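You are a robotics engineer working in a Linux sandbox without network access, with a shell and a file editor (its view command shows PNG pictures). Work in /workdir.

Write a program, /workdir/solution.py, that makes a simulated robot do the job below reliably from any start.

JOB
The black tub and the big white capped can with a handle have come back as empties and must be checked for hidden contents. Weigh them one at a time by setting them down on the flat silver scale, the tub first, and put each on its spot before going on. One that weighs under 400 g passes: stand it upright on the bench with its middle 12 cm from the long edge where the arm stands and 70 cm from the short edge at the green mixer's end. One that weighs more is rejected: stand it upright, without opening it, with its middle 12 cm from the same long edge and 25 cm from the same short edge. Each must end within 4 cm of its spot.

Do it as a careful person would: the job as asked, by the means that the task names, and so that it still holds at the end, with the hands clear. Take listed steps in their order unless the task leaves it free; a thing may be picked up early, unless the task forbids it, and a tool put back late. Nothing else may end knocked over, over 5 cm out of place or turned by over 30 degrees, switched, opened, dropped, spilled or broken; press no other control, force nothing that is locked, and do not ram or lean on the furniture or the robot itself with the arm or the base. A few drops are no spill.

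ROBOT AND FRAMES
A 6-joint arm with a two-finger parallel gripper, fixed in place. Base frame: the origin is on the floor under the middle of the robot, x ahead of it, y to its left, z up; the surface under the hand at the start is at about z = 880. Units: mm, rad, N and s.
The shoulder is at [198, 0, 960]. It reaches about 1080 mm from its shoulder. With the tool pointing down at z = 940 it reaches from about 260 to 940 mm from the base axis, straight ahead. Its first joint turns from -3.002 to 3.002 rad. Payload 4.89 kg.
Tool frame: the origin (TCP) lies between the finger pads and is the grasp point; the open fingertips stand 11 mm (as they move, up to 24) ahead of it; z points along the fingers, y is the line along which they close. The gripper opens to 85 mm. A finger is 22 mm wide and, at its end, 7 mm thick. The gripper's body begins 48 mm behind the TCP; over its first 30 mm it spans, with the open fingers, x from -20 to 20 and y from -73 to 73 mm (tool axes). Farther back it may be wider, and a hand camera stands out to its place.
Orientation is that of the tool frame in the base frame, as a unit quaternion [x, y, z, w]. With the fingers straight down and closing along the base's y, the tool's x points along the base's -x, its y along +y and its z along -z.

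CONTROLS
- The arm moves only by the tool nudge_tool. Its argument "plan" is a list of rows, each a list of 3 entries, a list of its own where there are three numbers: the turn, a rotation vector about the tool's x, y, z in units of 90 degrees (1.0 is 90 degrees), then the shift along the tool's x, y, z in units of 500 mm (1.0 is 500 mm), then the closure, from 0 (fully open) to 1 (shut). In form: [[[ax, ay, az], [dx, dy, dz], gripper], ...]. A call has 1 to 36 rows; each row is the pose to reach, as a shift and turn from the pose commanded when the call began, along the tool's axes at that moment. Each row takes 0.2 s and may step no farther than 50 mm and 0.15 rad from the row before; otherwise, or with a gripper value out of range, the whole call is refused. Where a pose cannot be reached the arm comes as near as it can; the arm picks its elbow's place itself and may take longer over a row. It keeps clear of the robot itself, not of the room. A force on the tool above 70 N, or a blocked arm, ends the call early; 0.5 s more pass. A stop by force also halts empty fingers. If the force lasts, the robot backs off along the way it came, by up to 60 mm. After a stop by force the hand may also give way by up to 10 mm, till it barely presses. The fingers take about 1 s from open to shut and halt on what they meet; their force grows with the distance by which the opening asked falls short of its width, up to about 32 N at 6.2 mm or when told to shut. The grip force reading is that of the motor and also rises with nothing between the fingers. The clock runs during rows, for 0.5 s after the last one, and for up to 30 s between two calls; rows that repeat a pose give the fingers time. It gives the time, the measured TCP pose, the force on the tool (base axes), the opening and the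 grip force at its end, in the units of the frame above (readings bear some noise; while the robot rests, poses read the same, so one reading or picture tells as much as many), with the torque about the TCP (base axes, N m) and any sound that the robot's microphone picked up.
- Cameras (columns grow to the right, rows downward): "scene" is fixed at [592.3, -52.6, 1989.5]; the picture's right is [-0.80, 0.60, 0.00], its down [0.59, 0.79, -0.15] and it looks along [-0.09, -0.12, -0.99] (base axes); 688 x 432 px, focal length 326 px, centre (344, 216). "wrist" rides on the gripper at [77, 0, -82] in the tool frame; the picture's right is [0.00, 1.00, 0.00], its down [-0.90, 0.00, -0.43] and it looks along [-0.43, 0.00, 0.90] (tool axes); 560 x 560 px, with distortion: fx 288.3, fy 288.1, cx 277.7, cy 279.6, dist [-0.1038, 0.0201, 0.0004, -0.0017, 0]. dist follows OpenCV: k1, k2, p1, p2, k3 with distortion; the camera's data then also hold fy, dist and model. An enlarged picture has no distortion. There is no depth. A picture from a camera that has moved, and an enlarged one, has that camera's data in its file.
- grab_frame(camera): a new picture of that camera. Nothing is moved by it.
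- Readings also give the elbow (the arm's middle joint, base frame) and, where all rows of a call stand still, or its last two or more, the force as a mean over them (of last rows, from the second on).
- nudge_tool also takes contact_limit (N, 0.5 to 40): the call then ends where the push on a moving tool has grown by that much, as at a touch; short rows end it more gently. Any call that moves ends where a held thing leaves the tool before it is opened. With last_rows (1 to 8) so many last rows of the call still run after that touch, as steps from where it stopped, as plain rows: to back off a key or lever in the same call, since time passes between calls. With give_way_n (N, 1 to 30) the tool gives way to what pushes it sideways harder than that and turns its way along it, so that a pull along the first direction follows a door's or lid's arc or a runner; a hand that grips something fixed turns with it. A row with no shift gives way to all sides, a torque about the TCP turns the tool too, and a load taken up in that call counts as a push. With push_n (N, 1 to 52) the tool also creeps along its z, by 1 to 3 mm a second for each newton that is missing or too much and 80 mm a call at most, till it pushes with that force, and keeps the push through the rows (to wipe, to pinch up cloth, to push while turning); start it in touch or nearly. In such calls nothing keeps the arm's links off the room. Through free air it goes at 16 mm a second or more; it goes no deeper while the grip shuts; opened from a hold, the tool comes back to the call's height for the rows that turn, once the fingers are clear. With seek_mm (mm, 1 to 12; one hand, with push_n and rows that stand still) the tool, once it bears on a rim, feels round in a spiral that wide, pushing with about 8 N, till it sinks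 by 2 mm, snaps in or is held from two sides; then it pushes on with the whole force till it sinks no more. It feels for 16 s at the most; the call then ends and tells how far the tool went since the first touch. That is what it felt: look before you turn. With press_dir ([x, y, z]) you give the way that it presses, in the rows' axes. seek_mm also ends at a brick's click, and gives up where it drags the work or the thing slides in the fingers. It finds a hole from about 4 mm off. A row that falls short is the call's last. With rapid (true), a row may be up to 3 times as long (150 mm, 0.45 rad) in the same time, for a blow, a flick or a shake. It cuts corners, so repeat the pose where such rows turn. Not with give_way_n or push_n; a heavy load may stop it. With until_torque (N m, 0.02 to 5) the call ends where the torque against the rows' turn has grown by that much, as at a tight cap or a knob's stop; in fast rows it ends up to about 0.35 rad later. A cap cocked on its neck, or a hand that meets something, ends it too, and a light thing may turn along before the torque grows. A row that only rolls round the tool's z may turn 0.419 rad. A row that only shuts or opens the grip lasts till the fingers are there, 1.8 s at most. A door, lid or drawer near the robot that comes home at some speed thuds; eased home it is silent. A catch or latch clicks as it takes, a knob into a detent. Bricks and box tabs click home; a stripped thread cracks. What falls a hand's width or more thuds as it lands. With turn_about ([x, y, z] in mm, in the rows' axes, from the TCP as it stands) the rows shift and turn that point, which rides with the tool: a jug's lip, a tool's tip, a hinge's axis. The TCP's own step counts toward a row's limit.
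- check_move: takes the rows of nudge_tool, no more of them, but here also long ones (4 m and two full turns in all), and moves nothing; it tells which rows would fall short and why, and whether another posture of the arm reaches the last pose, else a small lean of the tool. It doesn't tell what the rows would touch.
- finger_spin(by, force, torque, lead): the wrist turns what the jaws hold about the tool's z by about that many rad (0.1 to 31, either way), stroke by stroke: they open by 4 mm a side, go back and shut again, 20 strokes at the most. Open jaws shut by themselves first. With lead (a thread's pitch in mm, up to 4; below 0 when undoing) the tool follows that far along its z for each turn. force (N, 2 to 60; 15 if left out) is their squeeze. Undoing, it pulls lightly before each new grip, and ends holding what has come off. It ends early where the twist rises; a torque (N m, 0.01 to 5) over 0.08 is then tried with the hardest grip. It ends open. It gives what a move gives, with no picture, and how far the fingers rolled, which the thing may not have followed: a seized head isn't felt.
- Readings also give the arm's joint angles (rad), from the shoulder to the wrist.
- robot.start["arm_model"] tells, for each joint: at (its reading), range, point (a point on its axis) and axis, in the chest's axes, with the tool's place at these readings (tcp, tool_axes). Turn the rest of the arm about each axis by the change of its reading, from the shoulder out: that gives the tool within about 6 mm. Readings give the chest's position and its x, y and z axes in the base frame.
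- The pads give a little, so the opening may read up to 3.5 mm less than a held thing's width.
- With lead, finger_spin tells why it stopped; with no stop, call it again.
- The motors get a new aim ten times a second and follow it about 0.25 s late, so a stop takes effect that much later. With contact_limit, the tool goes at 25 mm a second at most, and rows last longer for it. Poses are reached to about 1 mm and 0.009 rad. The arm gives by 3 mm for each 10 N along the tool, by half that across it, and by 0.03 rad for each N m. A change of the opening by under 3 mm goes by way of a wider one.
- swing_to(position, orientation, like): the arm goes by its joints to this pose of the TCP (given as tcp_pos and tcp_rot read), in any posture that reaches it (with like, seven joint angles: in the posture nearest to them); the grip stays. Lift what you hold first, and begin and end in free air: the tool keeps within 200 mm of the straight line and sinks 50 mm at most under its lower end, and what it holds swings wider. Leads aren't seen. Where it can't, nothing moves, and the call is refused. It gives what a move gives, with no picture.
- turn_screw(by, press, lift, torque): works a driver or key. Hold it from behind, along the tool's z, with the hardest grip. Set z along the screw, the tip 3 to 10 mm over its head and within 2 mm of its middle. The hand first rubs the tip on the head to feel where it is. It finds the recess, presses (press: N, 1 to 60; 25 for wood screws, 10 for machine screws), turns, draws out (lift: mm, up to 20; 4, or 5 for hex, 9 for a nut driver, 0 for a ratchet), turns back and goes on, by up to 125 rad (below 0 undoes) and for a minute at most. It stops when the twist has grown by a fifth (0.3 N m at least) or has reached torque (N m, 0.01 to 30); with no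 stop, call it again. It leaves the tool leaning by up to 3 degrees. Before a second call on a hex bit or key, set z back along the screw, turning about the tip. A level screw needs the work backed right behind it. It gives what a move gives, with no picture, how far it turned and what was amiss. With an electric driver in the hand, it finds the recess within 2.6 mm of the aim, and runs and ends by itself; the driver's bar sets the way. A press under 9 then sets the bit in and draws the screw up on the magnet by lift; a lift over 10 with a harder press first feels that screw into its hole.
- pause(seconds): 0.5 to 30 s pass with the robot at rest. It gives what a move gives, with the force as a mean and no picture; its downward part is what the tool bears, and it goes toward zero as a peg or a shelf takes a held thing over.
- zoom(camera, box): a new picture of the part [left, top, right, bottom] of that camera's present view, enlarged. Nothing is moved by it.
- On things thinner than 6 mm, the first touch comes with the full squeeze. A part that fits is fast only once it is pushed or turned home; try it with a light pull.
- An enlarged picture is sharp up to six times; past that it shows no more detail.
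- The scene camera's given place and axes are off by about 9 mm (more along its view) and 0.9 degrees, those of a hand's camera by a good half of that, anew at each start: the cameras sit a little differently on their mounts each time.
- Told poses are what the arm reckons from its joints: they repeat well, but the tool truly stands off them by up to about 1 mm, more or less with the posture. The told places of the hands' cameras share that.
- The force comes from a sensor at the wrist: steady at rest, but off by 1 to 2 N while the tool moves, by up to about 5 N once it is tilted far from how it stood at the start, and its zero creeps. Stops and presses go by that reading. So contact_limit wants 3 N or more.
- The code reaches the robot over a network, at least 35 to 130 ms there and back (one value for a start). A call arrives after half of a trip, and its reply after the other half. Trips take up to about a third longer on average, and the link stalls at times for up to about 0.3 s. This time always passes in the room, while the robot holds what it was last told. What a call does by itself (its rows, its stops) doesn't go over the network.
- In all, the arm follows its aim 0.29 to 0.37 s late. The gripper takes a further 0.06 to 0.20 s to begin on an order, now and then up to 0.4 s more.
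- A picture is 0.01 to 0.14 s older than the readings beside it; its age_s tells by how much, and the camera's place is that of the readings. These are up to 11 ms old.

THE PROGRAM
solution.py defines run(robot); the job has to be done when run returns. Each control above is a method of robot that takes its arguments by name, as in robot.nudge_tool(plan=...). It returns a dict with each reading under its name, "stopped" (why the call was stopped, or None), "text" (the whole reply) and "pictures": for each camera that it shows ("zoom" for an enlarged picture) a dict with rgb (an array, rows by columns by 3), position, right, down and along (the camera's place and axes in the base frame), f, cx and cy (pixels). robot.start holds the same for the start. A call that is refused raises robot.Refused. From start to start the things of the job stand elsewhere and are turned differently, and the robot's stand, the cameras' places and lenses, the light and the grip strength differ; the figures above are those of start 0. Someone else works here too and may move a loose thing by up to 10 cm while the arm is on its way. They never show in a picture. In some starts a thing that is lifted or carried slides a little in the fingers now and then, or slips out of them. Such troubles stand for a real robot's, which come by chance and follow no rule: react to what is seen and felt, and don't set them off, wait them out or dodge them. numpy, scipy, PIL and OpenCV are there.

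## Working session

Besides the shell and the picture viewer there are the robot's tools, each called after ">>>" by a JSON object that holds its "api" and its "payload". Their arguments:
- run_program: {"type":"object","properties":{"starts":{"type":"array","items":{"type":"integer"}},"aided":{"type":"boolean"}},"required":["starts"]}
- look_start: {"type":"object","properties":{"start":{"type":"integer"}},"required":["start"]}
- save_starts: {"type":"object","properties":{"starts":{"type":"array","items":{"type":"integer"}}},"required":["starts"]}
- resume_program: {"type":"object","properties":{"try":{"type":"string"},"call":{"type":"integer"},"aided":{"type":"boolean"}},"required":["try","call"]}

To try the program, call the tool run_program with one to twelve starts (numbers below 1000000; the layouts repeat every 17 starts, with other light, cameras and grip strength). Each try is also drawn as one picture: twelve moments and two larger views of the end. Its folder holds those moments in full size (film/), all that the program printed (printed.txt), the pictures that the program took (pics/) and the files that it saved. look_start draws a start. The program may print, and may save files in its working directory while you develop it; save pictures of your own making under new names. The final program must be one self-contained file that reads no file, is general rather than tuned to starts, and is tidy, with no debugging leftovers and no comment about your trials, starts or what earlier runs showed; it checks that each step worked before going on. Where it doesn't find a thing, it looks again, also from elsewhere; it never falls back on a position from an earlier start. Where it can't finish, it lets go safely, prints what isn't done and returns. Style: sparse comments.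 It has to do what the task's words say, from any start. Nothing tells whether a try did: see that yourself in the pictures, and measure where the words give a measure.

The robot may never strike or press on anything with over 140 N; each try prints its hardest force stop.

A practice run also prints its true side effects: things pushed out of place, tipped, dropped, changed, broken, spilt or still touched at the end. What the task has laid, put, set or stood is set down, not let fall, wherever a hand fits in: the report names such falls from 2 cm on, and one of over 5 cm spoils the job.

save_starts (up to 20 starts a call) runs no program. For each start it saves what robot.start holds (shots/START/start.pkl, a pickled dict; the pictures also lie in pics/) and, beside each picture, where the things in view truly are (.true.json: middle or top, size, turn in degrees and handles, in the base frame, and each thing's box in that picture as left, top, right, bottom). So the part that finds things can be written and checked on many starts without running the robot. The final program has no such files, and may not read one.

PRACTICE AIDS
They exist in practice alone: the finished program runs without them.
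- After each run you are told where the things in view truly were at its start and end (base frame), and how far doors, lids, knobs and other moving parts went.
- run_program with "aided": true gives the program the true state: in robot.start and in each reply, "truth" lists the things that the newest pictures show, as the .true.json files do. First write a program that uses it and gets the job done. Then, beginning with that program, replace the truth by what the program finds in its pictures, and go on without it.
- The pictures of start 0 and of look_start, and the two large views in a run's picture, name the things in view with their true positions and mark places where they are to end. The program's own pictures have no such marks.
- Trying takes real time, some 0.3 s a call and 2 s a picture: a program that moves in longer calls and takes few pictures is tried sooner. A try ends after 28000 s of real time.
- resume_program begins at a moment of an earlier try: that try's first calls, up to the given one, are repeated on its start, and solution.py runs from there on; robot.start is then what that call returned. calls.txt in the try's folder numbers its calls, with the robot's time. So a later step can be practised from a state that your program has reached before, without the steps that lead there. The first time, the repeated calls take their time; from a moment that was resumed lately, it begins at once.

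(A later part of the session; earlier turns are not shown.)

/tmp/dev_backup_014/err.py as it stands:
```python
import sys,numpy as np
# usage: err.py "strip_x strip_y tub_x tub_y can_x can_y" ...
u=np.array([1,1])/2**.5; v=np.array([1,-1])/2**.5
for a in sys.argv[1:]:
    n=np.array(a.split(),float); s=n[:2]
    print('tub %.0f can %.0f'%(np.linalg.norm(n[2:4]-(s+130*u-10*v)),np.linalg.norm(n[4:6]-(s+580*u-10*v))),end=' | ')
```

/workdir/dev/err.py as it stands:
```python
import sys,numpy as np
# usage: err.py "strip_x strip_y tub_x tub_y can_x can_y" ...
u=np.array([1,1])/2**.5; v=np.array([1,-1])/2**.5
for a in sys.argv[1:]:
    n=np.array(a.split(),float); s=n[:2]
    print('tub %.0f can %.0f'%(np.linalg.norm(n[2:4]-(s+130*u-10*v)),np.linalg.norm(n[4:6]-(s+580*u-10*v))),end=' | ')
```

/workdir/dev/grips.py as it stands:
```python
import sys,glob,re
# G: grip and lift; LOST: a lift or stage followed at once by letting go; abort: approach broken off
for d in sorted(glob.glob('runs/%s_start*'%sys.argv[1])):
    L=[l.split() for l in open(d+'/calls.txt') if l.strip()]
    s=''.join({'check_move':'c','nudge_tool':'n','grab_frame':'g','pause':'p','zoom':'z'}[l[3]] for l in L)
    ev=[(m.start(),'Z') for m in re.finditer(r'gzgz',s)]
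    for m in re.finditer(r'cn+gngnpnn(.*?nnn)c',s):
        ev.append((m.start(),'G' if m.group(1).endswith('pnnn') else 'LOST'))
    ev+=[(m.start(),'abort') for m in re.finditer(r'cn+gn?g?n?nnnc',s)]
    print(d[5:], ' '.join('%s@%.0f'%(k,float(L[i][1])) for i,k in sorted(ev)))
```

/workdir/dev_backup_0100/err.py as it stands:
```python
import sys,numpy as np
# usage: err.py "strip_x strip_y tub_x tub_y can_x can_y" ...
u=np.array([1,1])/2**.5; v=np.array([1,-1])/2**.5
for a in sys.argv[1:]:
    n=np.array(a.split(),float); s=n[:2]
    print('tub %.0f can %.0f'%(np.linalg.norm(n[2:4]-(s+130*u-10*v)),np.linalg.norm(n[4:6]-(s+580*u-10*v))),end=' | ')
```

View /workdir/pics/m.png

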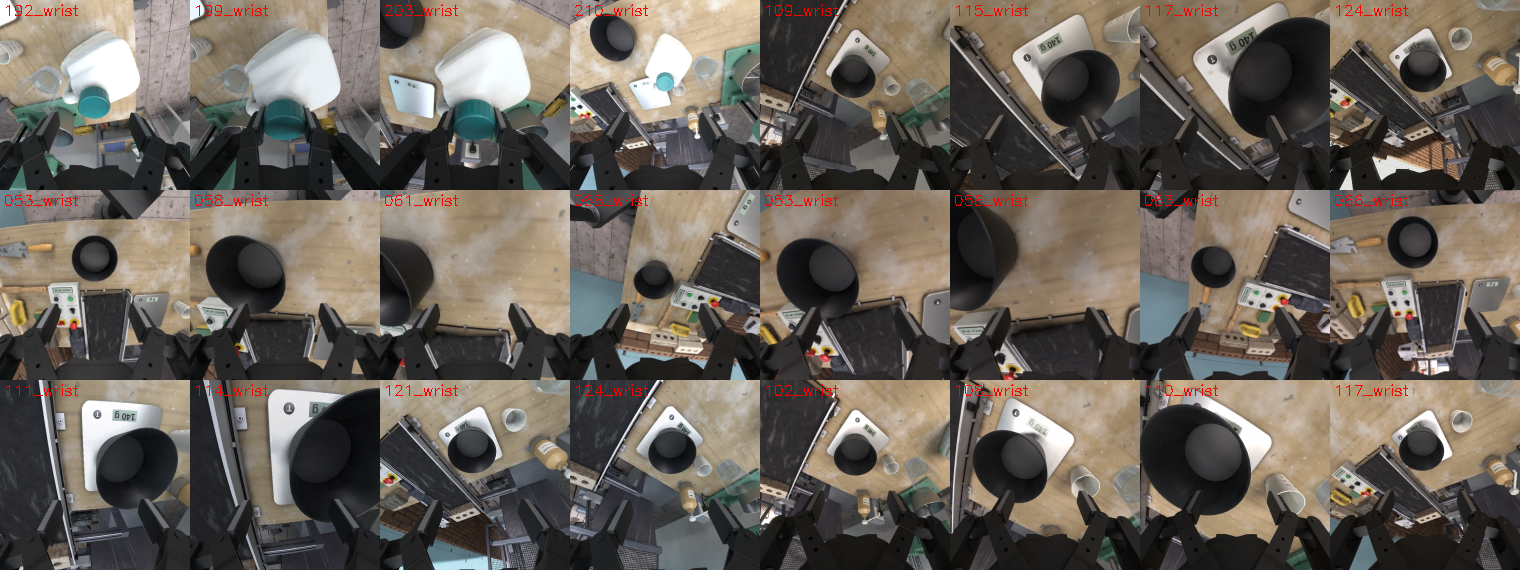

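```bash
cd /workdir && python3 dev/err.py "301 -343 387 -252 705 73" "301 -343 392 -246 709 72" "265 -308 352 -212 673 107" "301 -343 389 -247 706 71" "265 -378 352 -280 671 37"; echo; python3 dev/grips.py 027; md5sum solution.py runs/027_start317/solution.py; grep -n -E "open\(|np\.load|imread|pickle|truth|dbg" solution.py
```

```text
tub 8 can 2 | tub 6 can 5 | tub 4 can 5 | tub 4 can 4 | tub 2 can 4 | 
027_start313 Z@52 G@60 Z@113 G@120 Z@209 G@218 Z@275 G@282
027_start314 Z@56 abort@67 G@90 Z@147 G@155 Z@253 G@264 Z@326 G@336
027_start315 Z@53 G@62 Z@122 G@129 Z@223 G@233 Z@292 G@300
027_start316 Z@52 G@61 abort@100 G@121 Z@178 LOST@185 G@215 Z@302 G@311 Z@370 G@377
027_start317 Z@52 G@62 Z@119 G@127 G@163 Z@254 LOST@264 G@292 Z@352 G@360
e3d5100c1b7563fdf482aac0076654a3  solution.py
e3d5100c1b7563fdf482aac0076654a3  runs/027_start317/solution.py
```

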